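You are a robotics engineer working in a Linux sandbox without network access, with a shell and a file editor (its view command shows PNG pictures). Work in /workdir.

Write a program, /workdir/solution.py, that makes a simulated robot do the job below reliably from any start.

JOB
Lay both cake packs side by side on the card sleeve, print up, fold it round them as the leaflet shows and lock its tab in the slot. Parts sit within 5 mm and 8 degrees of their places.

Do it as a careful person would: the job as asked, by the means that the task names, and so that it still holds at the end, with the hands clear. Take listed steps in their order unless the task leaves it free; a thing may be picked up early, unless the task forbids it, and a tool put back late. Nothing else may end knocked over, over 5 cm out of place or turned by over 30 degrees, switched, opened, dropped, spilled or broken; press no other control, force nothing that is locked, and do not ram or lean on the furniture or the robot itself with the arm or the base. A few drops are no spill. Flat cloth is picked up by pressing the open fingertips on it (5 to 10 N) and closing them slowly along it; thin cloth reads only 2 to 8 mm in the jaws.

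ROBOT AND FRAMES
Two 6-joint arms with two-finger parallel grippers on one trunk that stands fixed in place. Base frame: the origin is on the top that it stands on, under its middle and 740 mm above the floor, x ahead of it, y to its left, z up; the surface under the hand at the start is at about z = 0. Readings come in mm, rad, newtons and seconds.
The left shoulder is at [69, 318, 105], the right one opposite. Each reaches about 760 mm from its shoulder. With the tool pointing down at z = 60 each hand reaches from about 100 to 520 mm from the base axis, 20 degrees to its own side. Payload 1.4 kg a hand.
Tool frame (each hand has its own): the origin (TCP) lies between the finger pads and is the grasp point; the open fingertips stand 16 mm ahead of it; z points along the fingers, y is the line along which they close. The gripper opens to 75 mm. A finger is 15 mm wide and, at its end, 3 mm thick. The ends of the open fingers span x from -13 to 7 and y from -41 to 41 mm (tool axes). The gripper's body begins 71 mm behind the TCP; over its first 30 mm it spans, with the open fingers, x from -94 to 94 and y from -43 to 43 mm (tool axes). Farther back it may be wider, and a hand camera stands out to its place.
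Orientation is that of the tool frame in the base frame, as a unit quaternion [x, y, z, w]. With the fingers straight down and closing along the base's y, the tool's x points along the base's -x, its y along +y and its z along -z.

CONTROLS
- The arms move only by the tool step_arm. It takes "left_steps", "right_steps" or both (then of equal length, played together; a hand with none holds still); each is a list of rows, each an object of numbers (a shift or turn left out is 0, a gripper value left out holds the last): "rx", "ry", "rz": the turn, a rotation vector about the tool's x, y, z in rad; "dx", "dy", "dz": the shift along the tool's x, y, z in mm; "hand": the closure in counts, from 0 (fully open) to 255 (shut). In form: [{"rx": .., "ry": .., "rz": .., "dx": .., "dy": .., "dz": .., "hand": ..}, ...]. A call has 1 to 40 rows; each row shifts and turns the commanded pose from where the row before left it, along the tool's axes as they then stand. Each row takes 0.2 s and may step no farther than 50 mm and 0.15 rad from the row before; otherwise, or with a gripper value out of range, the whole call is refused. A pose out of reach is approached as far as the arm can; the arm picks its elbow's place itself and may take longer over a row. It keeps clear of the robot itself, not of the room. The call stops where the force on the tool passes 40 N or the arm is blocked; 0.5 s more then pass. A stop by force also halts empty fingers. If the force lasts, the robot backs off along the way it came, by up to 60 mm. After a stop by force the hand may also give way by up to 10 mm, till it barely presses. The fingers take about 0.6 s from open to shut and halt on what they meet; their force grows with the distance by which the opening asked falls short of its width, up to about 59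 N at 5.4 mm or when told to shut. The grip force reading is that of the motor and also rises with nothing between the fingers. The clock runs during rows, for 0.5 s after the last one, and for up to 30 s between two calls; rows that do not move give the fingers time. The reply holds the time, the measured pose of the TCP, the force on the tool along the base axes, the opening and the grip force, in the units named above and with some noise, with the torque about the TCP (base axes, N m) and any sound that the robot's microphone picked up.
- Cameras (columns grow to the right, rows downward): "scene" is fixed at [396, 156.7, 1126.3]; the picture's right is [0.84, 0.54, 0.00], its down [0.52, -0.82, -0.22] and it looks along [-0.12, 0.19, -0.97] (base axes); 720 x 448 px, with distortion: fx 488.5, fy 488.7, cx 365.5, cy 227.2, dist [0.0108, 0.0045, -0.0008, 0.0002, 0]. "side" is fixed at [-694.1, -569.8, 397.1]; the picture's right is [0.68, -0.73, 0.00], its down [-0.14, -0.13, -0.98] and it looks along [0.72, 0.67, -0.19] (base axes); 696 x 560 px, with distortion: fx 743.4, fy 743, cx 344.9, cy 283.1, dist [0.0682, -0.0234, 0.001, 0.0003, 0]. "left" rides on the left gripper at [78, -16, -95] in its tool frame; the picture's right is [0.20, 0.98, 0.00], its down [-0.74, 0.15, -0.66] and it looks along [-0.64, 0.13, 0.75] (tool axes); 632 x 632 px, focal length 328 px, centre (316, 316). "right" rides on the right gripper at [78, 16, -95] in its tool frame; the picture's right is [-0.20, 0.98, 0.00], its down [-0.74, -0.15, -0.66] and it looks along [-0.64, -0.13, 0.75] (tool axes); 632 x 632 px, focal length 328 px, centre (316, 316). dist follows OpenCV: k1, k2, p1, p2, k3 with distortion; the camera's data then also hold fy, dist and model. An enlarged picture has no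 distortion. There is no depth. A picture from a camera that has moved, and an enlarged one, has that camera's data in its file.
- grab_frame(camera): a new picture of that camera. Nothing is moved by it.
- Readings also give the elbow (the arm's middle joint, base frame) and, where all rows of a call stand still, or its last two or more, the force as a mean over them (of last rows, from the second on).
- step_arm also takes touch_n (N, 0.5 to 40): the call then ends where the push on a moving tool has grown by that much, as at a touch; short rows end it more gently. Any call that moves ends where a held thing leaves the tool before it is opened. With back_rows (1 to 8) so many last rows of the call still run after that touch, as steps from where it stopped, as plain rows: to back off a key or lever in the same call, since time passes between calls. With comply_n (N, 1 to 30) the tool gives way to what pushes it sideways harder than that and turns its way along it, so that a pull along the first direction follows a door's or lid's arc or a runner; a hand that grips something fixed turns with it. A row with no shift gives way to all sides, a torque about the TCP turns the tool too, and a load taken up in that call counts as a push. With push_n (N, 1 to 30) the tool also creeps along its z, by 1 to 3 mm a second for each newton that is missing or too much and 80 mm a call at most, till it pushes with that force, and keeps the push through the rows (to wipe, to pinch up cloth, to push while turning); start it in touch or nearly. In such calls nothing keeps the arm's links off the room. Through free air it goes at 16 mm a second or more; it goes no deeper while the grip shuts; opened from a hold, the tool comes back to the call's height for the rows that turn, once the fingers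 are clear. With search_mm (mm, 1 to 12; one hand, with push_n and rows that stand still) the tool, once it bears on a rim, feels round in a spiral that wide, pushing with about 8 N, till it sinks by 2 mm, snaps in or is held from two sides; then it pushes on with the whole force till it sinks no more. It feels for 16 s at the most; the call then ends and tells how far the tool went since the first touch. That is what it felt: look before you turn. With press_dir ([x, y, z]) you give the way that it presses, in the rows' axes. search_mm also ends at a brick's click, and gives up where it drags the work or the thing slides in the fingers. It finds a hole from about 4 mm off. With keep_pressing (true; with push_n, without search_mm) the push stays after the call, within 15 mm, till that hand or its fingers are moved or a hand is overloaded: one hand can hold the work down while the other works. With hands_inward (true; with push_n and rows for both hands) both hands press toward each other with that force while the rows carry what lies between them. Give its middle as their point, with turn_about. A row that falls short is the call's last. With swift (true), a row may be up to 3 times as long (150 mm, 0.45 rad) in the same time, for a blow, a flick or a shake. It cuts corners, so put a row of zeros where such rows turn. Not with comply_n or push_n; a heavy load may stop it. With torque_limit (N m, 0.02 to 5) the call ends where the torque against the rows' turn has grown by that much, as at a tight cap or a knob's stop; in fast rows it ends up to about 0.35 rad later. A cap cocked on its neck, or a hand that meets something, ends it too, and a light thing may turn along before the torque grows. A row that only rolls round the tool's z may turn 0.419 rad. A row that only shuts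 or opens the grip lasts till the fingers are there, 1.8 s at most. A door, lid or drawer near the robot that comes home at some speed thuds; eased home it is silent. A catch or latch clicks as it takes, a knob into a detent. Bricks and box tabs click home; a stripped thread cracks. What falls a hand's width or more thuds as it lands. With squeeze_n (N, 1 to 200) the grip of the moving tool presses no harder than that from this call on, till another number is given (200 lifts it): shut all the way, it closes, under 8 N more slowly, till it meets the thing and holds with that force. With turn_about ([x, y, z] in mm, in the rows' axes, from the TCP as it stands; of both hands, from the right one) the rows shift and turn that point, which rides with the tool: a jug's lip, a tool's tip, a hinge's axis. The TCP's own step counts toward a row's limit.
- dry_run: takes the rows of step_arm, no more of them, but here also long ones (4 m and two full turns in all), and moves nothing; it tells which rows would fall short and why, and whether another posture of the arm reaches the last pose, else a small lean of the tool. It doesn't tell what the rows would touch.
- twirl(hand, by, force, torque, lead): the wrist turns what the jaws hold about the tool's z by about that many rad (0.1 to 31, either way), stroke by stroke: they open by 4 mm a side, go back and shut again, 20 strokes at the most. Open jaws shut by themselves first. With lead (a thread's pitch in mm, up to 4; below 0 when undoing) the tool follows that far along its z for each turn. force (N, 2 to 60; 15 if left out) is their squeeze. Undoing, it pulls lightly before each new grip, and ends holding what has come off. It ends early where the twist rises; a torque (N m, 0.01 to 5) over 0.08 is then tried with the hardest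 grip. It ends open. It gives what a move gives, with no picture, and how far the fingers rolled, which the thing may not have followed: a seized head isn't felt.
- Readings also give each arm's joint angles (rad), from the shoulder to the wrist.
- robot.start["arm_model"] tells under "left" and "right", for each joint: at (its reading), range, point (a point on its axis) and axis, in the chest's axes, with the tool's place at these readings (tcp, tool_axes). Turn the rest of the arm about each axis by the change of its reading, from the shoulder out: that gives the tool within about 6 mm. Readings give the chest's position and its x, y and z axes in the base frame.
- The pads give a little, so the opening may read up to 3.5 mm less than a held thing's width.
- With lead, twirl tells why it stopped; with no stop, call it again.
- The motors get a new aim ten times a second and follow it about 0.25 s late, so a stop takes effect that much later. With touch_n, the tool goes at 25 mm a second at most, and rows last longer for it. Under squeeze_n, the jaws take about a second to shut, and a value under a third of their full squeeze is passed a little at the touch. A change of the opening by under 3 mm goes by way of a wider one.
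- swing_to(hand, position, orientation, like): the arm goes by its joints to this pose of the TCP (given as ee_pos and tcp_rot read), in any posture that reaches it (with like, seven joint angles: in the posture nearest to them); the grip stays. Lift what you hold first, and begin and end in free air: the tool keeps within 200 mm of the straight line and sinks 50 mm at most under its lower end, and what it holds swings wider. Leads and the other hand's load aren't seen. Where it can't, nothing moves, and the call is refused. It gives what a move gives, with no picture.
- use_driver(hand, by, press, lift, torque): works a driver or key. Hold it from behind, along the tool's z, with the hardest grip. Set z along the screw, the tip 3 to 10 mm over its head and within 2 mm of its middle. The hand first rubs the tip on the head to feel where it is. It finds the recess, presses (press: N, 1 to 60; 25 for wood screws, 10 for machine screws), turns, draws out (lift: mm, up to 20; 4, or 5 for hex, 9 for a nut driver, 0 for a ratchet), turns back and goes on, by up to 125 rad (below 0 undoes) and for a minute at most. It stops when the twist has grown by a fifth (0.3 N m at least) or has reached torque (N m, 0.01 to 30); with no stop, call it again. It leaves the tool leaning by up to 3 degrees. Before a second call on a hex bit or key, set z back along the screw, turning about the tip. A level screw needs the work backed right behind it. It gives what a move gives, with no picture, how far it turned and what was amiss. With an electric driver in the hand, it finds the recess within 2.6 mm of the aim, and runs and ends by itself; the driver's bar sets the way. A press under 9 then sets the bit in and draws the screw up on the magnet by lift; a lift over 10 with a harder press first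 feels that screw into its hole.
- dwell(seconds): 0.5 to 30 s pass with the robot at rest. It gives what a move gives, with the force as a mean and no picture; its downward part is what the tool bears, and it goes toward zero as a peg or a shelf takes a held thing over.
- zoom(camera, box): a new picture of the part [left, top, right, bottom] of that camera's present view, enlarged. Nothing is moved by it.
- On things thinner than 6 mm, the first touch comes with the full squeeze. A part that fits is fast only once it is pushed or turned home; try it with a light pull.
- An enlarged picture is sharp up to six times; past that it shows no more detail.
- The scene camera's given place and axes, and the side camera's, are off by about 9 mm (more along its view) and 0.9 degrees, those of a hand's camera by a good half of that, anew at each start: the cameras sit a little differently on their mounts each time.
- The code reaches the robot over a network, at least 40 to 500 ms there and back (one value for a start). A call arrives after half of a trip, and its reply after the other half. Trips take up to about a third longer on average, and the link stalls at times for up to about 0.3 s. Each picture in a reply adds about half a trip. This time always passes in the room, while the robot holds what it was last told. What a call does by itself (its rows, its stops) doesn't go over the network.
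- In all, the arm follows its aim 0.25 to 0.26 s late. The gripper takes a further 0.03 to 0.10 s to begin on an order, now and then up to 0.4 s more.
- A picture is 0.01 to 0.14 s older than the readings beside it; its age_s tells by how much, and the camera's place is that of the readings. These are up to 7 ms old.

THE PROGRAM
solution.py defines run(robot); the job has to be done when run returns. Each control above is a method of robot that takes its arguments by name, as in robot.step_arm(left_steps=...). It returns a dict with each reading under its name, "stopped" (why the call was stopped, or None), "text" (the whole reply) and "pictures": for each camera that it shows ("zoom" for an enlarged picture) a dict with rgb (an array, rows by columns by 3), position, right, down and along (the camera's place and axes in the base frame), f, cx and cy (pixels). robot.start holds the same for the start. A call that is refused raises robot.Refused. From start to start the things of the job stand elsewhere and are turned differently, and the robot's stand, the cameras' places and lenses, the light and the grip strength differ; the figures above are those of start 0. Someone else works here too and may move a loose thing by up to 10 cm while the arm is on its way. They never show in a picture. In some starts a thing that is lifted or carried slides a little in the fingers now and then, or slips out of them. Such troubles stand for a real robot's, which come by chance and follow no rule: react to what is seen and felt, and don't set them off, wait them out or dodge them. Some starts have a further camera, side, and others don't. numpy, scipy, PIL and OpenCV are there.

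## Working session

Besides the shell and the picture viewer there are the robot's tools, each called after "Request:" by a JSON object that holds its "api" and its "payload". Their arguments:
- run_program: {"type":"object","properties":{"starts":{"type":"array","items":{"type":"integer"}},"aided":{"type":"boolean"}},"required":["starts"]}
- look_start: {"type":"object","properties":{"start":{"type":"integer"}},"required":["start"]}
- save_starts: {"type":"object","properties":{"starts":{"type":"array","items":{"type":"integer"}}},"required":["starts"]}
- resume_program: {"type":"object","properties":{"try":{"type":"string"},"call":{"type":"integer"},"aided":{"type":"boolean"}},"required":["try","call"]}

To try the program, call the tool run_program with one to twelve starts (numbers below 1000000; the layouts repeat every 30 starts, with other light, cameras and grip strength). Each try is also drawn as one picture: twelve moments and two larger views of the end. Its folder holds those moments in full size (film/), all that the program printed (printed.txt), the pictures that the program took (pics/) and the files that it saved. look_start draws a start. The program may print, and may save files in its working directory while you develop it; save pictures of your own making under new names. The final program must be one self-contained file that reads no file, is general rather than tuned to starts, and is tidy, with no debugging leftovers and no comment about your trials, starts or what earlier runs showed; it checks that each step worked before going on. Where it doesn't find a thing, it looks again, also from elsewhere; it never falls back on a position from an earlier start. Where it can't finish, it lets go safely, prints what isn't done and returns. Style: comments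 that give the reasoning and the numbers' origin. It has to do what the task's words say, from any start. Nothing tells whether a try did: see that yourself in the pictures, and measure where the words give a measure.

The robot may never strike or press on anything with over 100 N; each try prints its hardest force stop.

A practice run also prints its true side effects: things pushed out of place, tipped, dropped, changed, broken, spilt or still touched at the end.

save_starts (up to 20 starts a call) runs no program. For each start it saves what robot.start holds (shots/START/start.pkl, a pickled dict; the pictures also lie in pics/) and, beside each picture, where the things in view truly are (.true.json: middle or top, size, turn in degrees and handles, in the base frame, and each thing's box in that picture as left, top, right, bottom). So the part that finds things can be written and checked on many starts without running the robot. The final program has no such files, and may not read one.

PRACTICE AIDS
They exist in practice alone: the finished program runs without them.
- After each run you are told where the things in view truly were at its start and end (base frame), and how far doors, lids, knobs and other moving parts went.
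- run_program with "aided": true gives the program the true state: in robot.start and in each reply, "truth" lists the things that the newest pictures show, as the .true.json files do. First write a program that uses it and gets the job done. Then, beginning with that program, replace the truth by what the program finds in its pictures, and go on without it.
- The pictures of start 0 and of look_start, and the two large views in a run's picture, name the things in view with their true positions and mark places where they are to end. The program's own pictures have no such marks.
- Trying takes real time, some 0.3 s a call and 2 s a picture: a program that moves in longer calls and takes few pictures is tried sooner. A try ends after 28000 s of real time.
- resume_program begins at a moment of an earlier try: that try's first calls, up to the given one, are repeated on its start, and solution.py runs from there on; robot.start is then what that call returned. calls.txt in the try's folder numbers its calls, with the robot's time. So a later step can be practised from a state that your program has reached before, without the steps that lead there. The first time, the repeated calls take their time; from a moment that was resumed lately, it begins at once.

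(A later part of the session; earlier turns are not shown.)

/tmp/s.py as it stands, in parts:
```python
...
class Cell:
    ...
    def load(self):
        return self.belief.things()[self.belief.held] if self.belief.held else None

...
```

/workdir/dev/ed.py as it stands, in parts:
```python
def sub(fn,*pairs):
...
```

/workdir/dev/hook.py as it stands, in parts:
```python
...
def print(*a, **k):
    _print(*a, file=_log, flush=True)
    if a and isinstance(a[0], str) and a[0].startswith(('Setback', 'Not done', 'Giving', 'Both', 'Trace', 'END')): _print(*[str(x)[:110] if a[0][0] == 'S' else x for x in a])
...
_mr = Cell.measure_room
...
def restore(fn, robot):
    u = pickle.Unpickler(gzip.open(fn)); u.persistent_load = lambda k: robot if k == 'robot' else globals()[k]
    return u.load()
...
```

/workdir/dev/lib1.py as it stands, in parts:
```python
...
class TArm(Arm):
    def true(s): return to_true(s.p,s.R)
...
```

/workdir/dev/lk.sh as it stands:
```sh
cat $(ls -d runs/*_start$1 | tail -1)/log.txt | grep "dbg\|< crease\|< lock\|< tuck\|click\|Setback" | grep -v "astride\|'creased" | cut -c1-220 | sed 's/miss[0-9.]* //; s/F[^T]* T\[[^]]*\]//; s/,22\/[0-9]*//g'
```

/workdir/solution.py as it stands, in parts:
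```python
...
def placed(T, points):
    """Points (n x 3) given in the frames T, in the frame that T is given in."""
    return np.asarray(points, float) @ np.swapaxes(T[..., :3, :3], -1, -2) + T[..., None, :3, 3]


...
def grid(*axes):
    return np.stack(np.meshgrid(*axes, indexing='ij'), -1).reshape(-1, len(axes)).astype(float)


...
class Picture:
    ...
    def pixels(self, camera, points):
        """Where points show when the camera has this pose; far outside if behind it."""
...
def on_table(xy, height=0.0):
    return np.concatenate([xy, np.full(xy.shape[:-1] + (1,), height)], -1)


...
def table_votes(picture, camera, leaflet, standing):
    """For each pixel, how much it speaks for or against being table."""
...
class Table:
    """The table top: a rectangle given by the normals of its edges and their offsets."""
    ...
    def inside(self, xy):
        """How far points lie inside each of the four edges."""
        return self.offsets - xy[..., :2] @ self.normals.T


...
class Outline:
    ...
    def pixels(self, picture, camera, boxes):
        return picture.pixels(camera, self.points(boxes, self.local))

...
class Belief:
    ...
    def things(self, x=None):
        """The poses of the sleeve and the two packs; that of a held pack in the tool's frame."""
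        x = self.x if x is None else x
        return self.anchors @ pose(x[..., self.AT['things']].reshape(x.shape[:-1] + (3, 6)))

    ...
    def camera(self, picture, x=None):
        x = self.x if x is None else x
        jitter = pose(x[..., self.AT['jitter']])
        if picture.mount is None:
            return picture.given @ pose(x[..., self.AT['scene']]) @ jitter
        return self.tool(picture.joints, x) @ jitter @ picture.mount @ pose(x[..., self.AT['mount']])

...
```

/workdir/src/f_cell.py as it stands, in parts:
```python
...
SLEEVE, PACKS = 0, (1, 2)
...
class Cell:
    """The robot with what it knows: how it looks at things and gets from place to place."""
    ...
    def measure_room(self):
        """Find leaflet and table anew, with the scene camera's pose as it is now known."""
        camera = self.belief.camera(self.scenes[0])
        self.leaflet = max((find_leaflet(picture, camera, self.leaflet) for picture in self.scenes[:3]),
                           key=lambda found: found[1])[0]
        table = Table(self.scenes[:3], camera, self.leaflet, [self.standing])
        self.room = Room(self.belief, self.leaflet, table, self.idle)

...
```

View /workdir/dev/v73.png

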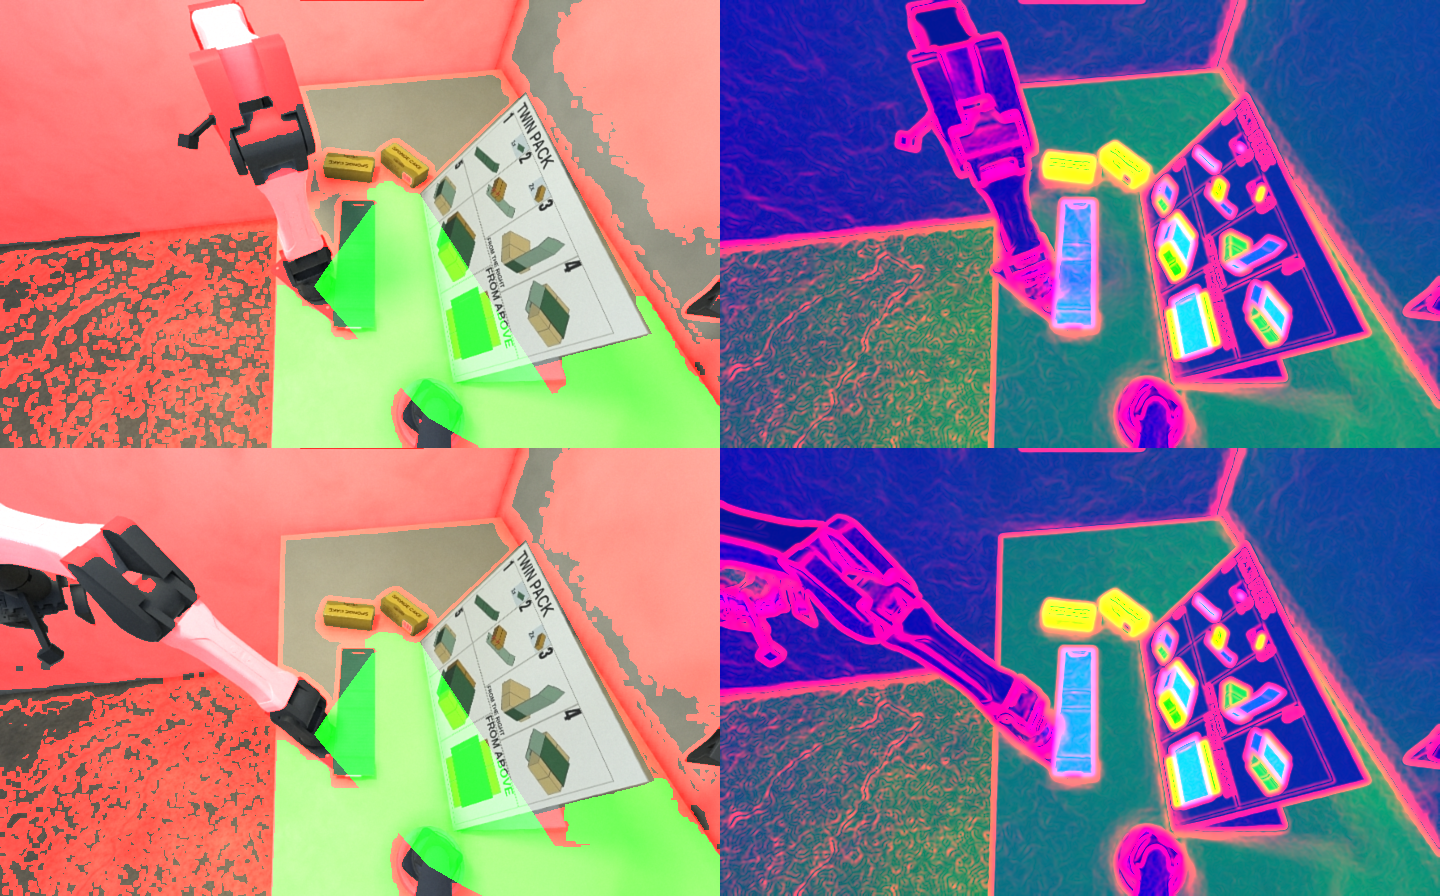

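```bash
cd /workdir; ls shots | tr '\n' ' '; ls dev; cat dev/ed.py; cat dev/build.sh; python3 -c "
import json;print(json.load(open('shots/13/pics/000_scene.true.json')))" | head -c 1500; ls shots/13 shots/13/pics
```

```text
0 1 10 11 12 13 14 15 16 17 18 19 2 20 21 22 23 24 25 26 27 28 29 3 30 31 32 33 34 35 36 4 40 44 45 46 49 5 50 51 52 53 54 57 58 59 6 7 8 9 build.sh
cal1.py
cal2.py
cal3.py
cal4.py
cal_006_start29.pkl
ck.py
e1.py
e10.py
e11.py
e12.py
e13.py
e14.py
e15.py
e16.py
e17.py
e18.py
e19.py
e2.py
e20.py
e21.py
e22.py
e23.py
e24.py
e3.py
e4.py
e5.py
e6.py
e7.py
e8.py
e9.py
ed.py
ekf.py
hook.py
kin.py
kin0.py
last.sh
leaf.py
lib0.py
lib1.py
lib2.py
lk.sh
log.sh
mock.py
mont.py
ortho.py
ov_arm.py
overview.py
p1.py
p2.py
packs.sh
plan.py
poses_006_start29.pkl
px.py
py.py
r61.py
r_swing.py
replay.py
res.py
rp.py
rp2.py
rp3.py
rp4.py
rp5.py
survey.pkl
survey.py
t.py
t_guard.py
t_guard2.py
t_k.py
t_lock.py
t_plan.py
t_route.py
t_see.py
t_strokes.py
t_survey.py
tips.py
v73.png
vis0.py
x_guard.py
x_reach.py
x_rot.py
ybias.py
def sub(fn,*pairs):
    fn='/workdir/'+fn; s=open(fn).read()
    for a,b in pairs:
        if isinstance(a,tuple):
            i=s.index(a[0]); j=s.index(a[1],i) if a[1] else len(s); s=s[:i]+b+s[j:]
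        else:
            assert s.count(a)==1,(fn,a,s.count(a)); s=s.replace(a,b)
    open(fn,'w').write(s)
#!/bin/bash
# usage: build.sh [dev files...]
cd /workdir; cat src/[a-z]_*.py "$@" > solution.py; python3 -m py_compile solution.py && wc -l solution.py
{'time_s': 0.0, 'things': [{'name': 'card sleeve', 'centre': [237.0, 332.0, 1.0], 'size': [121.0, 80.0, 2.0], 'yaw': -143.0, 'tilt': 0, 'foot_top_z': [0.0, 2.0], 'box': [248, 197, 318, 276]}, {'name': 'cake pack', 'centre': [342.0, 441.0, 20.0], 'size': [120.0, 50.0, 40.0], 'yaw': 118.0, 'tilt': 0, 'foot_top_z': [0.0, 40.0], 'box': [191, 145, 267, 197]}, {'name': 'cake pack', 'centre': [431.0, 338.0, 20.0], 'size': [120.0, 50.0, 40.0], 'yaw': -102.0, 'tilt': 0, 'foot_top_z': [0.0, 40.0], 'box': [256, 105, 328, 156]}, {'name': 'card sleeve side wall', 'centre': [171.0, 283.0, 1.0], 'moves': 'turns', 'axis': [-0.6, 0.8, 0.0], 'pivot': [189.0, 296.0, 1.0], 'now': -0.0, 'shut_open': [90.0, 0.0], 'box': [279, 255, 328, 296]}, {'name': 'twin pack leaflet', 'centre': [292.0, 51.0, 133.0], 'size': [420.0, 193.0, 265.0], 'yaw': -140.0, 'tilt': 0, 'foot_top_z': [0.0, 265.0], 'box': [333, 64, 579, 353]}, {'name': 'card sleeve top panel', 'centre': [111.0, 238.0, 1.0], 'moves': 'turns', 'axis': [-0.6, 0.8, 0.0], 'pivot': [154.0, 270.0, 1.0], 'now': -0.0, 'shut_open': [90.0, 0.0], 'box': [290, 275, 357, 348]}, {'name': 'card sleeve tab wall', 'centre': [52.0, 194.0, 8.0], 'handles': [[42.0, 186.0, 13.0]], 'moves': 'turns', 'axis': [-0.6, 0.8, 0.0], 'pivot': [68.0, 206.0, 1.0], 'now': 20.0, 'shut_open': [90.0, 0.0], 'box': [318, 327, 367, 369]}]}
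shots/13:
pics
start.pkl

shots/13/pics:
000_left.json
000_left.png
000_left.true.json
000_right.json
000_right.png
000_right.true.json
000_scene.json
000_scene.png
000_scene.true.json
000_side.json
000_side.png
000_side.true.json
```

```bash
cd /workdir; python3 - <<'EOF'
import sys; sys.path.insert(0,'dev')
from ed import sub
sub('src/f_cell.py',
("""        table = Table(self.scenes[:3], camera, self.leaflet, [self.standing])
""","""        # Packs and sleeve can fence off a part of the table, so it is sought beyond the packs too.
        beside = [placed(self.belief.things()[pack], on_table(grid([-65, 65], [-58, 58])))[:, :2]
                  for pack in set(PACKS) - self.lost]
        table = Table(self.scenes[:3], camera, self.leaflet, np.vstack([self.standing, *beside]))
"""))
EOF
dev/build.sh dev/hook.py
cat > /tmp/tt.py <<'EOF'
import sys,glob; sys.path.insert(0,'/workdir')
import os; os.chdir('/tmp')
from solution import *
import builtins
P=builtins.print
rows=[]
for d in sorted(glob.glob('/workdir/runs/04[5-9]_*')+glob.glob('/workdir/runs/05[0-2]_*')+glob.glob('/workdir/runs/062_*'), key=lambda d:int(d.split('start')[1])%30):
    ck=sorted(glob.glob(d+'/ck*_bring_sleeve.pkl'))
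    if not ck: continue
    try:
        j=restore(ck[0],None)
        old=j.room.table.inside(j.room.base)
        _m=Cell.measure_room
        import solution; solution._mr(j)
        new=j.room.table.inside(j.room.base)
        P(int(d.split('start')[1])%30, d[-11:], np.sort(old).round(), np.sort(new).round(), '***' if np.abs(np.sort(old)-np.sort(new)).max()>20 else '', flush=True)
    except Exception as e: P(d, repr(e)[:80])
EOF
time python3 /tmp/tt.py
```

```text
2230 solution.py
0 048_start60 [ 90. 515. 614. 709.] [ 90. 515. 614. 709.] 
1 048_start61 [ 90. 531. 614. 701.] [ 90. 531. 614. 701.] 
1 049_start61 [ 90. 531. 614. 701.] [ 90. 531. 614. 701.] 
2 048_start62 [ 79. 533. 633. 699.] [ 79. 533. 633. 699.] 
3 048_start63 [ 70. 592. 600. 650.] [ 70. 592. 600. 650.] 
4 048_start64 [ 79. 557. 587. 633.] [ 79. 557. 587. 633.] 
5 048_start65 [232. 472. 480. 752.] [232. 472. 480. 752.] 
6 048_start66 [ 82. 494. 523. 581.] [ 82. 494. 523. 581.] 
6 047_start36 [ 82. 581. 622. 651.] [ 82. 581. 622. 651.] 
7 047_start37 [ 74. 283. 646. 693.] [ 74. 283. 646. 693.] 
7 048_start67 [ 78. 472. 634. 696.] [ 78. 472. 634. 696.] 
8 048_start68 [ 74. 531. 622. 677.] [ 82. 531. 622. 677.] 
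8 047_start38 [ 78. 408. 634. 688.] [ 78. 408. 634. 688.] 
9 048_start69 [ 74. 547. 622. 685.] [ 74. 547. 630. 685.] 
10 048_start70 [ 66. 523. 646. 709.] [ 66. 523. 646. 709.] 
11 048_start71 [ 71. 493. 641. 667.] [ 71. 453. 641. 667.] ***
11 047_start41 [ 82. 539. 638. 693.] [ 79. 541. 641. 691.] 
12 062_start72 [ 71. 485. 627. 641.] [ 71. 485. 627. 641.] 
13 045_start13 [ 71. 533. 641. 707.] [ 71. 533. 641. 707.] 
13 062_start73 [ 45. 221. 323. 675.] [ 74. 347. 630. 685.] ***
14 045_start14 [ 82. 477. 595. 630.] [ 82. 477. 595. 630.] 
14 062_start74 [ 74. 414. 485. 747.] [ 74. 414. 485. 747.] 
15 045_start15 [ 82. 459. 518. 701.] [ 82. 459. 518. 701.] 
15 062_start75 [ 74. 427. 550. 701.] [ 74. 427. 550. 701.] 
16 047_start16 [ 74. 403. 630. 685.] [ 74. 451. 630. 685.] ***
16 045_start16 [ 74. 395. 630. 685.] [ 74. 451. 630. 685.] ***
16 062_start76 [ 82. 371. 622. 693.] [ 82. 371. 622. 693.] 
17 045_start17 [ 98. 539. 606. 685.] [ 98. 539. 606. 685.] 
17 062_start77 [ 90. 547. 614. 693.] [ 90. 547. 622. 693.] 
18 045_start18 [ 70. 608. 616. 642.] [ 70. 608. 616. 642.] 
18 062_start78 [ 74. 582. 597. 635.] [ 74. 582. 597. 635.] 
19 045_start19 [240. 480. 496. 696.] [240. 472. 496. 696.] 
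19 062_start79 [232. 488. 488. 744.] [232. 488. 488. 744.] 
20 045_start20 [ 82. 259. 630. 645.] [ 82. 259. 630. 645.] 
20 062_start80 [ 82. 539. 638. 701.] [ 82. 539. 638. 701.] 
21 045_start21 [104. 440. 600. 784.] [104. 440. 600. 784.] 
21 047_start21 [104. 440. 600. 776.] [104. 440. 600. 784.] 
21 062_start81 [ 96. 440. 616. 792.] [ 96. 440. 616. 792.] 
22 045_start22 [ 82. 411. 622. 693.] [ 82. 411. 622. 693.] 
22 062_start82 [ 74. 547. 582. 693.] [ 74. 547. 582. 693.] 
23 045_start23 [ 70. 608. 632. 642.] [ 70. 608. 632. 642.] 
23 047_start23 [ 70. 608. 632. 642.] [ 70. 608. 632. 642.] 
23 062_start83 [ 82. 555. 621. 630.] [ 82. 555. 621. 630.] 
24 045_start24 [ 94. 496. 584. 610.] [ 94. 496. 584. 610.] 
25 047_start25 [ 82. 531. 581. 630.] [ 82. 531. 581. 630.] 
26 047_start26 [ 74. 451. 638. 709.] [ 74. 451. 646. 709.] 
27 047_start27 [ 74. 539. 646. 693.] [ 74. 539. 646. 693.] 
28 047_start28 [ 70. 520. 642. 712.] [ 70. 520. 642. 712.] 
29 047_start29 [ 74. 267. 557. 646.] [ 74. 267. 557. 646.] 
real	0m15.531s
user	0m21.921s
sys	0m0.499s
```

```bash
cd /workdir; bash dev/lk.sh 75 | head -50; cat runs/062_start75/printed.txt | head -30
```

```text
17 dbg stroke [-108.6  -11.1   22.5] read [-106.2   -9.    21.9] true [-87.7  -8.8  11. ] N12 way65 B[-24.3  13.8   0.3] A[ 29.4 -17.    1.2] w61.9  f[0, 0, 20] P(-28.1,-153.4,
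27 dbg stroke [-148.6  -32.1    6.4] read [-150.5  -31.6    6.4] true [-132.   -28.8    6. ] N12 way5 B[69.7 15.8  1.7] A[123.5 -15.4   1.3] w62.2  f[0, 0, 20] P(90.9,-134.1,20
39 dbg stroke [-155.5  -18.4    2.6] read [-157.2  -18.2    2.5] true [-131.7  -11.7    1. ] N12 way0 B[63.5 -1.3  1. ] A[125.7  -0.8   0.6] w62.2  f[0, 0, 20] P(219.7,-125.6,2
49 dbg stroke [-70.   14.3 -28.6] read [-70.7  10.9 -28.6] true [-61.4   4.6 -19. ] N12 way0 B[65.9 -2.3  1.1] A[127.8  -1.6   2. ] w61.9  f[0, 0, 20] P(308.2,-31.5,20/72) P(70
61 dbg stroke [ 18.6  -3.3 -34.7] read [ 30.    8.9 -35.2] true [ 14.2 -21.5 -17. ] N12 way24 B[99.3 -0.7  1.7] A[161.2  -0.9   2. ] w61.9  f[0, 0, 20] P(284.9,75.3,20/89) P(7.
71 dbg stroke [ 59.1  43.9 -35.2] read [ 72.7  59.6 -35.1] true [ 61.9  39.8 -19. ] N12 way0 B[66.1 -0.8  1.3] A[128.   -0.5   1.7] w61.9  f[0, 0, 20] P(199.0,107.2,20/108) P(-93.
81 dbg stroke [ 15.4  29.2 -23.1] read [ 21.5  32.5 -22.4] true [ 15.1  19.9 -11. ] N12 way0 B[65.7 -0.8  0.6] A[127.8   0.    1.5] w62.2  f[0, 0, 20] P(162.7,130.0,20/120) P(-123
90 dbg stroke [ -0.8   9.5 -11.1] read [  4.7  25.  -11.1] true [ 3.5 15.2 -7. ] N12 way0 B[65.4  0.3  0.6] A[127.3   0.5   1.2] w61.9  f[0, 0, 20] P(144.9,133.9,20/127) P(-131.7,3
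100 dbg stroke [-3.5 -3.4 -4.8] read [-1.3  0.3 -4.9] true [ 0.3 -2.2 -2. ] N12 way0 B[65.3 -0.2  0.7] A[127.2   0.2   1.3] w61.9  f[0, 0, 20] P(140.2,143.9,20/129) P(-132.8,38.2,
165 dbg ('pinched', 0) B[207.8   1.2  89.3] A[208.9   1.3  88.4] w1.4  tilt1 f[16, 12, 22] P(-28.7,-7.9 tilt1) P(26.5,-4.7 tilt1)
182 < crease B[31.4 50.1 80.4] A[ 65.5  -4.7 118.2] w74.8  f[39, 26, 66] P(-27.7,-7.8) P(27.3,-3.6)
191 dbg tab [-49.6   0.5 -46.2] true [-76.2   2.7] B[-20.1  -5.9  49.1] A[26.5 -6.3 78.7] w55.2  f[106, 74, 66] P(-30.3,-6.6) P(21.6,-3.9)
193 dbg tab [-54.2  17.6 -46.2] true [-80.6  20.8] B[-13.6  -3.2  61.1] A[32.4 -3.8 91.5] w55.2  f[106, 66, 66] P(-30.3,-6.6) P(21.6,-3.9)
195 dbg tab [-55.4   2.3 -46.2] true [-76.3   2.6] B[-6.5 -5.  49.5] A[34.4 -5.4 80.2] w51.2  f[106, 74, 66] P(-29.6,-7.9) P(23.0,-3.8)
197 dbg tab [-53.7   6.8 -46.2] true [-77.8   7.9] B[-2.  -3.7 52.2] A[38.8 -4.1 83.2] w51.2  f[106, 72, 66] P(-29.6,-7.9) P(23.0,-3.8)
199 dbg tab [-58.2   4.7 -46.2] true [-76.2   2.9] B[-3.  -1.5 50.8] A[33.  -2.5 81.4] w47.3  f[106, 74, 66] P(-29.6,-7.9) P(23.0,-3.8)
201 dbg tab [-58.4   4.5 -46.2] true [-76.2   3.1] B[-0.3 -0.3 50.5] A[30.  -1.3 81.2] w43.1  f[106, 74, 66] P(-29.6,-7.9) P(23.0,-3.8)
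203 dbg tab [-58.7   3.5 -46.2] true [-76.1   2.7] B[-4.9 -9.4 50.7] A[22.1 -9.3 80.7] w40.3  f[106, 74, 66] P(-30.7,-7.4) P(22.4,-3.7)
205 dbg tab [-59.    3.3 -46.2] true [-76.1   2.9] B[-6.3 -8.9 50.2] A[20.6 -8.7 80.2] w40.3  f[106, 74, 66] P(-30.7,-7.4) P(22.4,-3.7)
207 dbg tab [-59.    3.1 -46.2] true [-76.1   2.7] B[-6.5 -8.7 50.3] A[20.4 -8.6 80.2] w40.3  f[106, 74, 66] P(-30.7,-7.4) P(22.4,-3.7)
209 dbg tab [-58.9   3.2 -46.2] true [-76.1   2.7] B[-6.2 -8.9 50.3] A[20.5 -8.7 80. ] w40.0  f[106, 74, 66] P(-30.7,-7.4) P(22.4,-3.7)
211 dbg tab [-58.9   3.3 -46.2] true [-76.1   2.7] B[-6.2 -9.1 50.2] A[20.5 -9.  80. ] w40.0  f[106, 74, 66] P(-30.7,-7.4) P(22.4,-3.7)
213 dbg tab [-59.    3.2 -46.2] true [-76.1   2.7] B[-6.4 -9.  50.2] A[20.3 -8.9 80. ] w40.0  f[106, 74, 66] P(-30.7,-7.4) P(22.4,-3.7)
215 dbg tab [-59.    3.1 -46.2] true [-76.1   2.7] B[-6.4 -8.8 50.2] A[20.3 -8.7 80. ] w40.0  f[106, 74, 66] P(-30.7,-7.4) P(22.4,-3.7)
217 dbg tab [-58.9   3.3 -46.2] true [-76.1   2.7] B[-6.2 -9.1 50.3] A[20.5 -8.9 80. ] w40.0  f[106, 74, 66] P(-30.7,-7.4) P(22.4,-3.7)
219 dbg tab [-59.    3.2 -46.2] true [-76.1   2.7] B[-6.3 -8.9 50.2] A[20.4 -8.8 80. ] w40.0  f[106, 74, 66] P(-30.7,-7.4) P(22.4,-3.7)
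221 dbg tab [-59.    3.1 -46.2] true [-76.1   2.7] B[-6.3 -8.8 50.1] A[20.4 -8.6 79.9] w40.0  f[106, 74, 66] P(-30.7,-7.4) P(22.4,-3.7)
222 < tuck_in B[-6.4 -8.8 50.1] A[20.3 -8.7 79.9] w40.0  f[106, 74, 66] P(-30.7,-7.4) P(22.4,-3.7)
Setback: the hand cannot reach that far
227 < crease B[-35.2  53.8 154.8] A[ 36.8  41.6 171.4] w74.8  f[62, 44, 72] P(-29.6,-7.8) P(22.8,-3.4)
Setback: the hand cannot reach that far
237 < crease B[-25.8  54.5 168. ] A[ 48.5  49.6 176.2] w75.0  f[61, 43, 71] P(-30.0,-6.9) P(21.9,-3.8)
Setback: the hand cannot reach that far
247 < crease B[-21.8  56.8 166.9] A[ 52.2  50.  177.2] w75.0  f[62, 44, 72] P(-29.1,-6.4) P(21.4,-2.9)
Setback: the hand cannot reach that far
257 < crease B[-20.5  55.1 165.6] A[ 53.4  48.6 176.6] w75.0  f[62, 44, 72] P(-27.8,-6.9) P(22.8,-3.4)
Setback: the hand cannot reach that far
267 < crease B[-18.1  56.1 164.7] A[ 55.5  48.3 177. ] w75.0  f[62, 44, 72] P(-28.2,-6.0) P(22.8,-3.4)
Setback: the hand cannot reach that far
277 < crease B[-18.7  55.9 165.7] A[ 55.1  50.4 177.8] w75.0  f[62, 44, 72] P(-28.0,-7.0) P(22.5,-3.9)
Setback: the hand cannot reach that far
287 < crease B[-15.   53.  164.2] A[ 58.4  48.1 178.5] w75.0  f[62, 44, 72] P(-28.4,-6.6) P(22.5,-3.5)
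Setback: the hand cannot reach that far
Setback: the arm finds no free way
300 < crease B[-14.   54.6 164.7] A[ 58.   49.5 180.2] w73.9  f[63, 45, 72] P(-27.4,-6.6) P(21.7,-3.6)
Setback: the hand cannot reach that far
Setback: the hand cannot reach that far
Setback: the hand cannot reach that far
Setback: the hand cannot reach that far
Setback: the hand cannot reach that far
Setback: the hand cannot reach that far
Setback: the hand cannot reach that far
Setback: the hand cannot reach that far
Setback: the hand cannot reach that far
Setback: the arm finds no free way
Setback: the hand cannot reach that far
Giving up, as it kept going wrong. Not done: folding and locking, taking the hand away.
END 309 calls 1216s T[473 515 146] f[85, 55, 72] P(-25.8,-6.5,22/90) P(23.9,-3.2,22/90) | B[482 516 150] f[55 55 72] P(-28.0,-6.1,22/90) P(21.9,-3.3,22/90)
```

```bash
cd /workdir; cat > /tmp/t73c.py <<'EOF'
import sys,glob; sys.path.insert(0,'/workdir')
import os; os.chdir('/tmp')
from solution import *
import solution, builtins
P=builtins.print
ims=[]
for d in sys.argv[1:]:
    j=restore(sorted(glob.glob('/workdir/runs/'+d+'/ck*_bring_sleeve.pkl'))[0],None)
    solution._mr(j)
    cam = j.belief.camera(j.scenes[0])
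    beside = [placed(j.belief.things()[pack], on_table(grid([-65, 65], [-58, 58])))[:, :2] for pack in PACKS]
    p=j.scenes[-1]
    v = np.max([table_votes(p, cam, j.leaflet, np.vstack([j.standing,*beside])) for p in j.scenes[:3]],0)
    im = p.rgb[..., ::-1].astype('B').copy()
    im[v>0,1]=255; im[v<0,2]=255
    t=j.room.table
    cs=[np.linalg.solve(t.normals[[i,(i+1)%4]], t.offsets[[i,(i+1)%4]]) for i in range(4)]
    for a,b in zip(cs,cs[1:]+cs[:1]):
        for uv in p.pixels(cam,on_table(np.linspace(a,b,100))): cv2.circle(im,tuple(np.int32(uv)),1,(255,0,0),-1)
    ims.append(im)
cv2.imwrite('/workdir/dev/v73.png', np.vstack([np.hstack(ims[:2]),np.hstack(ims[2:])]))
EOF
python3 /tmp/t73c.py 062_start73 047_start37 045_start20 047_start29
```

```text
(no output)
```

View /workdir/dev/v73.png

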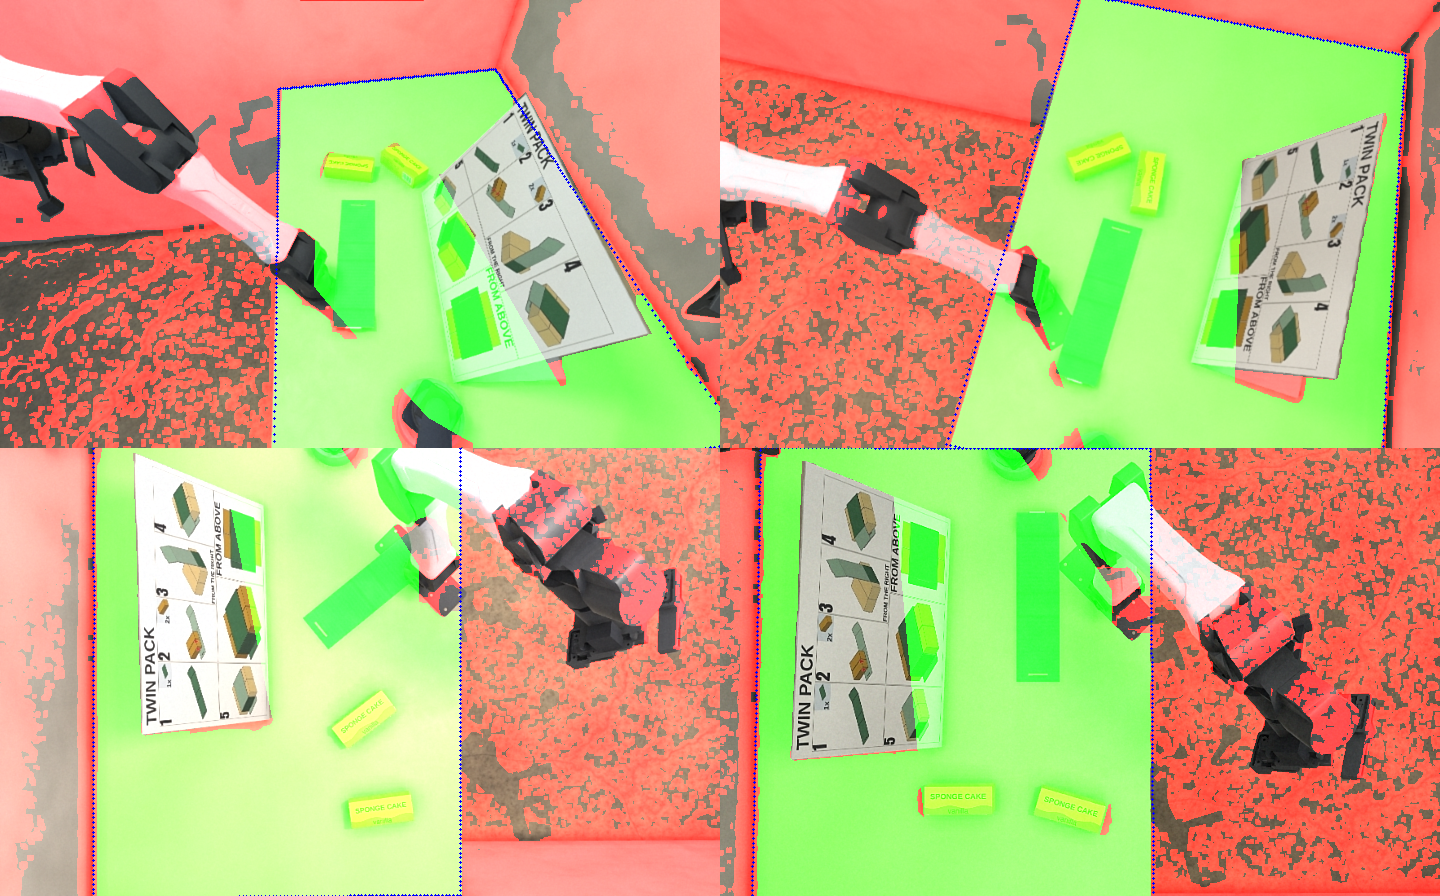

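```bash
cd /workdir; grep -n "" runs/062_start75/log.txt | awk -F: '$1>0' | sed -n '/> lay_packs/,/193 dbg/p' | cut -d: -f2- | grep -v "travel miss" | cut -c1-230 | tail -62
```

```text
103 > lay_packs [390s]
103 > pick_up [390s]
105 see hand [0, 1, 2] ok[0, 2] no[] [102   0 104]/[102   0 104] 0.4s jump[2.  1.9 3.1] B[447 544 145] f[ 0  0 19] P(140.2,141.9,20/129) P(-132.7,38.7,20/98)
        T[443 545 144] f[0, 0, 20] P(140.2,143.9,20/129) P(-132.8,38.2,20/98)
106 settle 2.0 -> 2.0 in 0
107 settle 1.5 -> 1.5 in 0
109 < pick_up B[-155.5   35.    47.2] A[-106.7   41.8   47. ] w49.3 miss2.6 F[-1.9, -0.8, -2.1] T[443 545 144] f[0, 0, 20] P(140.2,143.9,20/129) P(-133.2,40.4,38/98)
111 see hand [0, 1, 2] ok[0, 2] no[] [102   0  78]/[102   0  79] 0.9s jump[-0.8  0.8 -1.2] B[447 543 144] f[ 0  0 19] P(140.2,141.9,20/129) P(34.2,-0.3,39/89)
        T[443 545 144] f[0, 0, 20] P(140.2,143.9,20/129) P(33.0,0.5,40/90 tilt1)
115 settle 5.5 -> 0.9 in 3
119 settle 1.5 -> 1.2 in 3
120 > release [427s]
122 < release B[ 2.7 -3.8 63.4] A[64.9 -3.1 62.9] w62.2 miss3.2 F[-1.0, 0.3, -0.3] T[443 545 144] f[0, 0, 20] P(140.2,143.9,20/129) P(33.6,-0.3,22/91)
123 see hand [0, 1, 2] ok[0, 2] no[] [116   0 103]/[116   0 103] 0.8s jump[0.4 0.3 0.5] B[447 543 144] f[ 0  0 19] P(140.3,142.1,20/129) P(33.2,-1.0,22/90)
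        T[443 545 144] f[0, 0, 20] P(140.2,143.9,20/129) P(33.6,-0.3,22/91)
123 > pick_up [432s]
125 see hand [0, 1, 2] ok[0, 1, 2] no[] [ 72 100  33]/[ 77 101  36] 0.6s jump[ 0.   0.2 -0.1] B[447 544 145] f[ 0  0 19] P(140.6,141.6,20/129) P(33.1,-1.0,22/91)
        T[443 545 144] f[0, 0, 20] P(140.2,143.9,20/129) P(33.6,-0.3,22/91)
126 settle 1.0 -> 1.0 in 0
128 settle 2.5 -> 0.8 in 1
130 < pick_up B[120.8 128.   44.8] A[158.9 159.2  45.2] w49.3 miss4.9 F[-0.2, 0.1, -0.9] T[443 545 144] f[0, 0, 20] P(140.4,145.3,40/129 tilt1) P(33.6,-0.3,22/91)
132 see hand [0, 1, 2] ok[0, 1, 2] no[] [18 57 48]/[18 57 48] 0.7s jump[-0.1  0.9  1.6] B[447 544 145] f[ 0  0 19] P(-38.8,-1.6,43/89) P(33.1,-1.0,22/91)
        T[443 545 144] f[0, 0, 20] P(-40.2,-0.8,44/90 tilt1) P(33.6,-0.3,22/91)
136 settle 1.6 -> 2.7 in 3
140 settle 2.0 -> 1.2 in 3
141 > release [476s]
143 < release B[-50.5  -0.3  57. ] A[ 3.8  0.7 56.8] w54.3 miss0.8 F[-3.7, -1.5, -1.2] T[441 546 144] f[0, 0, 20] P(-23.2,-2.0,22/91) P(33.6,-0.3,22/91)
144 see hand [0, 1, 2] ok[0, 1, 2] no[] [53 70 51]/[53 70 53] 0.3s jump[-1.1 -0.4  0.3] B[446 544 144] f[ 0  0 19] P(-23.9,-2.0,22/91) P(33.2,-1.0,22/91)
        T[441 546 144] f[0, 0, 20] P(-23.2,-2.0,22/91) P(33.6,-0.3,22/91)
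144 < lay_packs B[-51.7  -0.9  57.5] A[ 2.6  0.4 57.1] w54.3 miss0.8 FNone T[441 546 144] f[0, 0, 20] P(-23.2,-2.0,22/91) P(33.6,-0.3,22/91)
144 > snug_packs [480s]
145 > press [484s]
148 settle 3.3 -> 1.5 in 2
150 < press sunk 1.1 B[-32.9  -1.1  43.1] A[42.1 -0.5 43. ] w75.0 miss0.2 F[-0.5, -1.0, 4.3]
154 restate 3.5 -> 2.3
155 see hand [0, 1, 2] ok[0, 1, 2] no[] [92 65 54]/[92 67 54] 0.6s jump[0.8 1.  0.1] B[447 544 144] f[ 0  0 19] P(-21.6,-2.1,22/90) P(30.3,-1.2,22/91)
        T[441 546 144] f[0, 0, 20] P(-22.4,-1.5,22/91) P(30.6,-1.3,22/91)
155 < snug_packs B[-54.5   2.3  53. ] A[18.8  1.9 68.9] w75.0 miss2.3 FNone T[441 546 144] f[0, 0, 20] P(-22.4,-1.5,22/91) P(30.6,-1.3,22/91)
155 > lock [502s]
155 > crease [502s]
158 see hand [0] ok[0] no[] [70  0  0]/[70  0  0] 0.2s jump[-4.1 -0.8 -3. ] B[446 544 144] f[ 0  0 19] P(-21.6,-2.1,22/91) P(30.2,-1.2,22/91)
        T[441 546 144] f[0, 0, 20] P(-22.4,-1.5,22/91) P(30.6,-1.3,22/91)
158 dbg ('astride', 62) B[256.5  -1.3  30.1] A[274.   -1.3  10.5] w26.3 miss2.3 FNone T[441 546 144] f[0, 0, 20] P(-22.4,-1.5,22/91) P(30.6,-1.3,22/91)
159 settle 1.2 -> 1.2 in 0
161 dbg ('astride', 18) B[220.1   0.   23.7] A[238.1   0.1   4.1] w26.6 miss1.6 FNone T[441 546 144] f[0, 0, 20] P(-23.2,-2.0,22/91) P(30.6,-1.3,22/91)
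165 dbg ('pinched', 0) B[207.8   1.2  89.3] A[208.9   1.3  88.4] w1.4 miss2.0 FNone T[444 544 145] tilt1 f[16, 12, 22] P(-28.7,-7.9,22/94 tilt1) P(26.5,-4.7,22/92 tilt1)
178 dbg ('creased', 0) B[108.4   0.9 149. ] A[109.4   0.9 149.9] w1.4 miss1.2 FNone T[447 543 144] f[39, 29, 66] P(-27.7,-7.8,22/95) P(27.3,-3.6,22/93)
180 > see_folds [581s]
182 see hand [0, 1, 2] ok[0, 1, 2] no[] [86 46 67]/[89 46 67] 1.0s jump[4.2 2.4 0.8] B[451 545 145] f[39 27 66] P(-27.5,-6.3,22/92) P(27.1,-3.6,22/92)
        T[447 543 144] f[39, 26, 66] P(-27.7,-7.8,22/95) P(27.3,-3.6,22/93)
182 < see_folds B[31.4 50.1 80.4] A[ 65.5  -4.7 118.2] w74.8 miss0.8 FNone T[447 543 144] f[39, 26, 66] P(-27.7,-7.8,22/95) P(27.3,-3.6,22/93)
182 < crease B[31.4 50.1 80.4] A[ 65.5  -4.7 118.2] w74.8 miss0.8 FNone T[447 543 144] f[39, 26, 66] P(-27.7,-7.8,22/95) P(27.3,-3.6,22/93)
185 settle 1.8 -> 1.8 in 0
190 > tuck_in [624s]
191 see hand [0, 1, 2] ok[0, 1, 2] no[] [85 34 33]/[104  35  33] 2.3s jump[39.5 -2.2  3.3] B[481 520 147] f[88 93 83] P(-12.4,-10.7,22/93) P(39.5,-7.5,22/91)
        T[465 530 147] f[106, 74, 66] P(-30.3,-6.6,22/92) P(21.6,-3.9,22/90)
191 dbg tab [-49.6   0.5 -46.2] true [-76.2   2.7] B[-20.1  -5.9  49.1] A[26.5 -6.3 78.7] w55.2 miss23.7 FNone T[465 530 147] f[106, 74, 66] P(-30.3,-6.6,22/92) P(21.6,-3.9,22/90)
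193 see hand [0, 1, 2] ok[0, 1] no[] [66 19 15]/[82 20 15] 1.1s jump[ 1.1 -0.  -0.9] B[482 520 147] f[87 85 83] P(-12.4,-10.8,22/93) P(39.4,-6.8,22/91)
        T[465 530 147] f[106, 66, 66] P(-30.3,-6.6,22/92) P(21.6,-3.9,22/90)
193 dbg tab [-54.2  17.6 -46.2] true [-80.6  20.8] B[-13.6  -3.2  61.1] A[32.4 -3.8 91.5] w55.2 miss13.8 FNone T[465 530 147] f[106, 66, 66] P(-30.3,-6.6,22/92) P(21.6,-3.9,22/90)
```

```bash
cd /workdir; sed -n 95,378p src/c_belief.py
```

```text
        def along(image):
            return map_coordinates(image, line[..., ::-1].transpose(2, 0, 1), order=1, mode='nearest')

        def runs(values, first, last):
            return np.mean([values[:, k:k + 2 * reach + 1] for k in range(first + 4, last + 5)], 0)

        green = (self.colour == GREEN)[:, None]
        u, v = along(picture.hue[0]), along(picture.hue[1])
        hue = np.where(green, u * (v > -0.15), v * (u < 0.15))
        inside, outside = runs(hue, -3, -2), runs(hue, 2, 3)
        dark = picture.at(picture.dark, line, True)
        clear = runs(dark, -4, 4) == 0
        edge = (inside > np.where(green, 0.25, 0.15)) & (outside < 0.55 * inside) & clear
        steep = (runs(hue, -2, -1) - runs(hue, 1, 2)) * edge / (1 + (steps[4:-4] / reach) ** 2 / 2)
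        best = steep.argmax(-1)
        tint = np.where(green, along(picture.tint[GREEN]), along(picture.tint[YELLOW]))
        tint = np.take_along_axis(tint, best[:, None] + np.arange(1, 8), -1)
        high, low = tint[:, :2].mean(-1, keepdims=True), tint[:, -2:].mean(-1, keepdims=True)
        # The share of the thing in the three middle pixels tells where between them it ends.
        share = np.clip((tint[:, 2:-2] - low) / np.maximum(high - low, 1e-3), -0.2, 1.2).sum(-1)
        found = (steep.max(-1) > 0.06) & ((high - low)[:, 0] > 0.02)
        return np.where(found, best - reach - 1.5 + share, np.nan), ~clear[:, reach]


class Belief:
    """One Kalman filter for the errors of arm and cameras and for the places of the things.

    The hand camera measures things and fingertips in the same picture, so what it leaves
    open (a shift of the whole world) doesn't matter for handling them.
    """
    # The parts of the state and their spreads at first, after the errors stated for this robot.
    PARTS = dict(offsets=rad([2, 2, 2, 4.5, 4.5, 3]),       # of the joints' readings
                 sag=rad([0, 0.15, 0.3, 1.2, 1.2, 0]),      # of the joints, per N m of weight
                 gains=[0.004] * 6,
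                 shift=[15] * 3,
                 mount=[4] * 3 + [rad(0.5)] * 3,
                 scene=[8, 8, 12] + [rad(0.7)] * 3,
                 things=[0] * 18,                           # six for each, from its anchor
                 folds=[0, 0, rad(1)],
                 wander=[1.5] * 3 + [rad(0.3)] * 3,         # of the hand; holds only near a posture
                 jitter=[0.2] * 3 + [rad(0.08)] * 3,        # new in each picture
                 swell=[0.3] * 2)                           # of green and yellow outlines, likewise
    SPREAD = np.concatenate(list(PARTS.values()))
    AT = {name: slice(end - len(part), end) for (name, part), end
          in zip(PARTS.items(), np.cumsum([len(part) for part in PARTS.values()]))}
    FRESH = slice(AT['jitter'].start, None)
    SWELL = np.array([-0.45, -0.8])     # pixels: rounded, shaded edges show a little inside

    def __init__(self, side, middle):
        self.side = side
        self.x, self.P = np.zeros(len(self.SPREAD)), np.diag(self.SPREAD ** 2)
        self.x[self.AT['folds']] = FLAT_FOLDS
        self.anchors = np.array([np.eye(4)] * 3)
        self.held = None
        self.middle = middle    # a posture amid the work, round which the errors are laid out
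        self.middle_load = self.weight_torques(middle)

    def weight_torques(self, q):
        """N m on the joints; the masses (kg) are estimates for an arm of this size."""
        frames = links(q, self.side)
        masses = [(1.47, [0, 0, 132]), (0.98, [122, 0, 30]), (0.87, [54, 0, 0]), (0.65, [-44, 0, -106])]
        middles = [placed(T, [at])[..., 0, :] for T, (_, at) in zip(frames, masses)]
        joints = [(T[..., :3, 3], T[..., :3, Y]) for T in frames[:3]]
        joints.append((placed(frames[2], [[74, 0, 0]])[..., 0, :], self.side * frames[2][..., :3, Z]))
        torques = np.zeros(q.shape)
        for j, (point, axis) in enumerate(joints):
            lever = sum(mass * (middle - point) for (mass, _), middle in zip(masses[j:], middles[j:]))
            torques[..., j + 1] = (np.cross(lever, [0, 0, -9.81e-3]) * axis).sum(-1)
        return torques

    def errors(self, q, x):
        """What has to be added to the joints' readings, and the shift of the whole arm."""
        offsets = x[..., self.AT['offsets']]
        joints = (offsets + x[..., self.AT['sag']] * (self.weight_torques(q) - self.middle_load)
                  + x[..., self.AT['gains']] * (q - self.middle))
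        moved = links(self.middle + offsets, self.side)[-1] - links(self.middle, self.side)[-1]
        return joints, shift(*np.moveaxis(x[..., self.AT['shift']] - moved[..., :3, 3], -1, 0))

    def tool(self, q, x=None):
        """The true pose of the tool at these readings of the joints."""
        x = self.x if x is None else x
        joints, moved = self.errors(q, x)
        return moved @ links(q + joints, self.side)[-1] @ pose(x[..., self.AT['wander']])

    def readings_for(self, tool):
        """What the joints read when the tool truly has this pose."""
        tool = inv(self.errors(self.middle, self.x)[1]) @ tool @ inv(pose(self.x[self.AT['wander']]))
        q = true = joints_for(tool, self.side)
        for _ in range(2):
            q = true - self.errors(np.nan_to_num(q), self.x)[0]
        return q

    def things(self, x=None):
        """The poses of the sleeve and the two packs; that of a held pack in the tool's frame."""
        x = self.x if x is None else x
        return self.anchors @ pose(x[..., self.AT['things']].reshape(x.shape[:-1] + (3, 6)))

    def spots(self):
        return spot_of(self.things())

    def folds(self):
        return self.x[self.AT['folds']]

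    def boxes(self, q, x=None):
        x = self.x if x is None else x
        things = self.things(x)
        if self.held:
            things[..., self.held, :, :] = self.tool(q, x) @ things[..., self.held, :, :]
        return np.concatenate([things[..., :1, :, :] @ panel_frames(x[..., self.AT['folds']]),
                               things[..., 1:, :, :] @ shift(z=PACK[Z] / 2)], -3)

    def camera(self, picture, x=None):
        x = self.x if x is None else x
        jitter = pose(x[..., self.AT['jitter']])
        if picture.mount is None:
            return picture.given @ pose(x[..., self.AT['scene']]) @ jitter
        return self.tool(picture.joints, x) @ jitter @ picture.mount @ pose(x[..., self.AT['mount']])

    def leave(self, distance):
        """The joints move this far (rad), so what held for the last posture fades."""
        at, kept = self.AT['wander'], np.exp(-distance / 1.2)
        self.x[at] *= kept
        self.P[at] *= kept
        self.P[:, at] *= kept
        self.P[at, at] += (1 - kept ** 2) * np.diag(self.SPREAD[at] ** 2)

    def loosen(self, thing, mm, degrees):
        """Allow for a thing having slid and turned by about so much, with what lies on it."""
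        things = self.things()
        slopes = np.zeros((len(self.x), 3))
        for other, T in enumerate(inv(things[thing]) @ things):
            riding = thing == 0 and other != self.held and (np.abs(T[:2, 3]) < [60, 30]).all()
            if other == thing or riding:
                at = self.AT['things'].start + 6 * other
                slopes[at:at + 2] = T[:2, :2].T @ [[1, 0, -T[Y, 3]], [0, 1, T[X, 3]]]
                slopes[at + 5, 2] = 1
        self.P += slopes @ np.diag([mm, mm, rad(degrees)]) ** 2 @ slopes.T

    def put(self, thing, T, spread=(0,) * 6):
        """Start a thing anew at this pose."""
        at = self.AT['things'].start + 6 * thing + np.arange(6)
        self.anchors[thing], self.x[at] = T, 0
        self.P[at] = self.P[:, at] = 0
        self.P[at, at] = np.square(spread)

    def bend(self, folds, degrees):
        """Start the hinges anew at these angles."""
        at = self.AT['folds']
        self.x[at] = folds
        self.P[at] = self.P[:, at] = 0
        self.P[at, at] = np.eye(3) * rad(degrees) ** 2

    def pin_world(self):
        """Fix the world's shift and turn on the table, which the hand's camera would let drift."""
        at = [self.AT['offsets'].start, self.AT['shift'].start + X, self.AT['shift'].start + Y]
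        self.P = self.P - self.P[:, at] @ np.linalg.solve(self.P[np.ix_(at, at)], self.P[at])
        self.P[at] = self.P[:, at] = 0

    def roots(self):
        """Independent steps of one standard deviation each, as rows."""
        scale = np.sqrt(np.diag(self.P)) + 1e-9
        values, vectors = np.linalg.eigh(self.P / scale / scale[:, None])
        return (vectors * np.sqrt(np.abs(values)) * scale[:, None]).T[values > 1e-9]

    def predict(self, picture, outline, x):
        return outline.pixels(picture, self.camera(picture, x), self.boxes(picture.joints, x))

    def rough_fit(self, picture, outline, roots):
        """The state that lays the outlines on their colours, wherever these lie."""
        uv = self.predict(picture, outline, self.x + np.r_[0 * roots[:1], 0.01 * roots])
        basis, sizes, motions = np.linalg.svd((uv[1:] - uv[0]).reshape(len(roots), -1) / 0.01,
                                              full_matrices=False)
        count = int((sizes / np.sqrt(len(outline.box)) > 1.5).sum())
        if not count:
            return self.x
        steps = basis[:, :count].T @ roots
        depth = []
        for mask in picture.mask & ~picture.blind:
            mask = cv2.morphologyEx(mask.astype(np.uint8), cv2.MORPH_CLOSE, np.ones((7, 7)))
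            depth.append(cv2.distanceTransform(mask, cv2.DIST_L2, 3)
                         - cv2.distanceTransform(1 - mask, cv2.DIST_L2, 3))
        some = slice(None, None, len(outline.box) // 120 + 1)
        green, normal = outline.colour[some] == GREEN, outline.normal[some]
        hidden = picture.dark | picture.blind

        def scorer(width):
            def level(at):
                value = np.where(green, picture.at(depth[GREEN], at), picture.at(depth[YELLOW], at))
                return np.tanh(value / width) * ~picture.at(hidden, at, True)

            def score(z):
                at = self.predict(picture, outline, self.x + z @ steps)[:, some]
                fit = 1.4 * level(at - normal * width) - level(at + normal * width)
                return 40 * fit.mean(-1) - 0.5 * (z ** 2).sum(-1)
            return score

        wide = sizes[0] / np.sqrt(len(outline.box))
        z = search(scorer(np.clip(wide / 3, 4, 10)), np.zeros(count), 1.0, 30, 20 * min(count, 6))[0]
        near = np.minimum(6 * np.sqrt(len(outline.box)) / sizes[:count], 1)
        return self.x + search(scorer(4), z, near, 15, 48)[0] @ steps

    def fit(self, picture, things):
        """The state and covariance after this picture, and each thing's edges: found, expected."""
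        roots, x = self.roots(), self.x

        def outline_at(x):
            return Outline(picture, self.camera(picture, x), self.boxes(picture.joints, x),
                           things, picture.blind)

        outline = outline_at(x)
        if len(outline.box) > 10:
            x = self.rough_fit(picture, outline, roots)
        z = np.linalg.lstsq(roots.T, x - self.x, rcond=None)[0]
        for reach in (9, 5, 3):
            outline = outline_at(x)
            uv = self.predict(picture, outline, x)
            out, hidden = outline.measure(picture, uv, reach)
            found = np.isfinite(out)
            seen = uv + np.nan_to_num(out)[:, None] * outline.normal
            for _ in range(3):
                near = x + np.r_[0 * roots[:1], 1e-3 * roots]
                off = ((self.predict(picture, outline, near) - seen) * outline.normal).sum(-1)
                off += (near[:, self.AT['swell']] + self.SWELL)[:, outline.colour]
                slopes = (off[1:] - off[0]) / 1e-3
                # Edges are good to about 0.7 pixels; those much farther off are something else.
                weights = found / 0.7 ** 2 / (1 + (off[0] / (reach / 3)) ** 2) ** 2
                normal = np.eye(len(z)) + (slopes * weights) @ slopes.T
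                z = np.linalg.solve(normal, (slopes * weights) @ (z @ slopes - off[0]))
                x = self.x + z @ roots
        good = found & (np.abs(off[0]) < 2.0)
        counts = [np.bincount(outline.thing[kept], minlength=3) for kept in (good, good | ~hidden)]
        return x, roots.T @ np.linalg.solve(normal, roots), *counts

    def choose_folds(self, picture, things, guesses):
        """Start the hinges anew at the guess that fits this picture best."""
        merits = []
        for guess in guesses:
            self.bend(guess, 8)
            _, _, found, expected = self.fit(picture, things)
            merits.append(2 * found.sum() - expected.sum())
        merits[0] += 6      # a hinge that doesn't show is taken to be as expected
        self.bend(guesses[np.argmax(merits)], 8)

    def see_fingertips(self, picture):
        def predict(x):
            return picture.pixels(picture.mount @ pose(x[..., self.AT['mount']]), FINGERTIPS)

        for i in range(2):
            uv = predict(self.x + np.r_[[0 * self.x], 1e-4 * np.eye(len(self.x))])[:, i]
            seen = fingertip(picture, uv[0])
            if seen is not None:
                self.correct(seen - uv[0], (uv[1:] - uv[0]).T / 1e-4, 1.2)

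    def correct(self, surprise, slopes, spread):
        """A plain Kalman step, left out if the surprise is beyond belief."""
        S = slopes @ self.P @ slopes.T + spread ** 2 * np.eye(len(surprise))
        if surprise @ np.linalg.solve(S, surprise) < 20:
            gain = self.P @ slopes.T @ inv(S)
            self.x, self.P = self.x + gain @ surprise, self.P - gain @ S @ gain.T

    def see(self, picture, things=(0, 1, 2)):
        """Take a picture in. Returns the things that it shows well, and those that it belies."""
        x, P, found, expected = self.fit(picture, things)
        for thing in things:
            if expected[thing] > 12 and found[thing] < 0.8 * expected[thing] and thing != self.held:
                # Someone may have moved it by up to 10 cm. Believe that if it fits far better.
                before = self.P.copy()
                self.loosen(thing, 50, 20)
                moved = self.fit(picture, things)
                if (moved[2][thing] > max(1.25 * found[thing], 0.7 * moved[3][thing], 20)
                        and moved[2].sum() > found.sum() + 8):
                    x, P, found, expected = moved
                else:
                    self.P = before
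        shown = {t for t in things if found[t] > max(0.6 * expected[t], 15)}
        belied = {t for t in things if expected[t] > 25 and found[t] < 0.45 * expected[t]}
        if shown and belied:
            return self.see(picture, [t for t in things if t not in belied])[0], belied
        if shown:
            self.x, self.P = x, P
            self.x[self.FRESH] = self.P[self.FRESH] = self.P[:, self.FRESH] = 0
            self.P[self.FRESH, self.FRESH] = np.diag(self.SPREAD[self.FRESH] ** 2)
        return shown, belied
```

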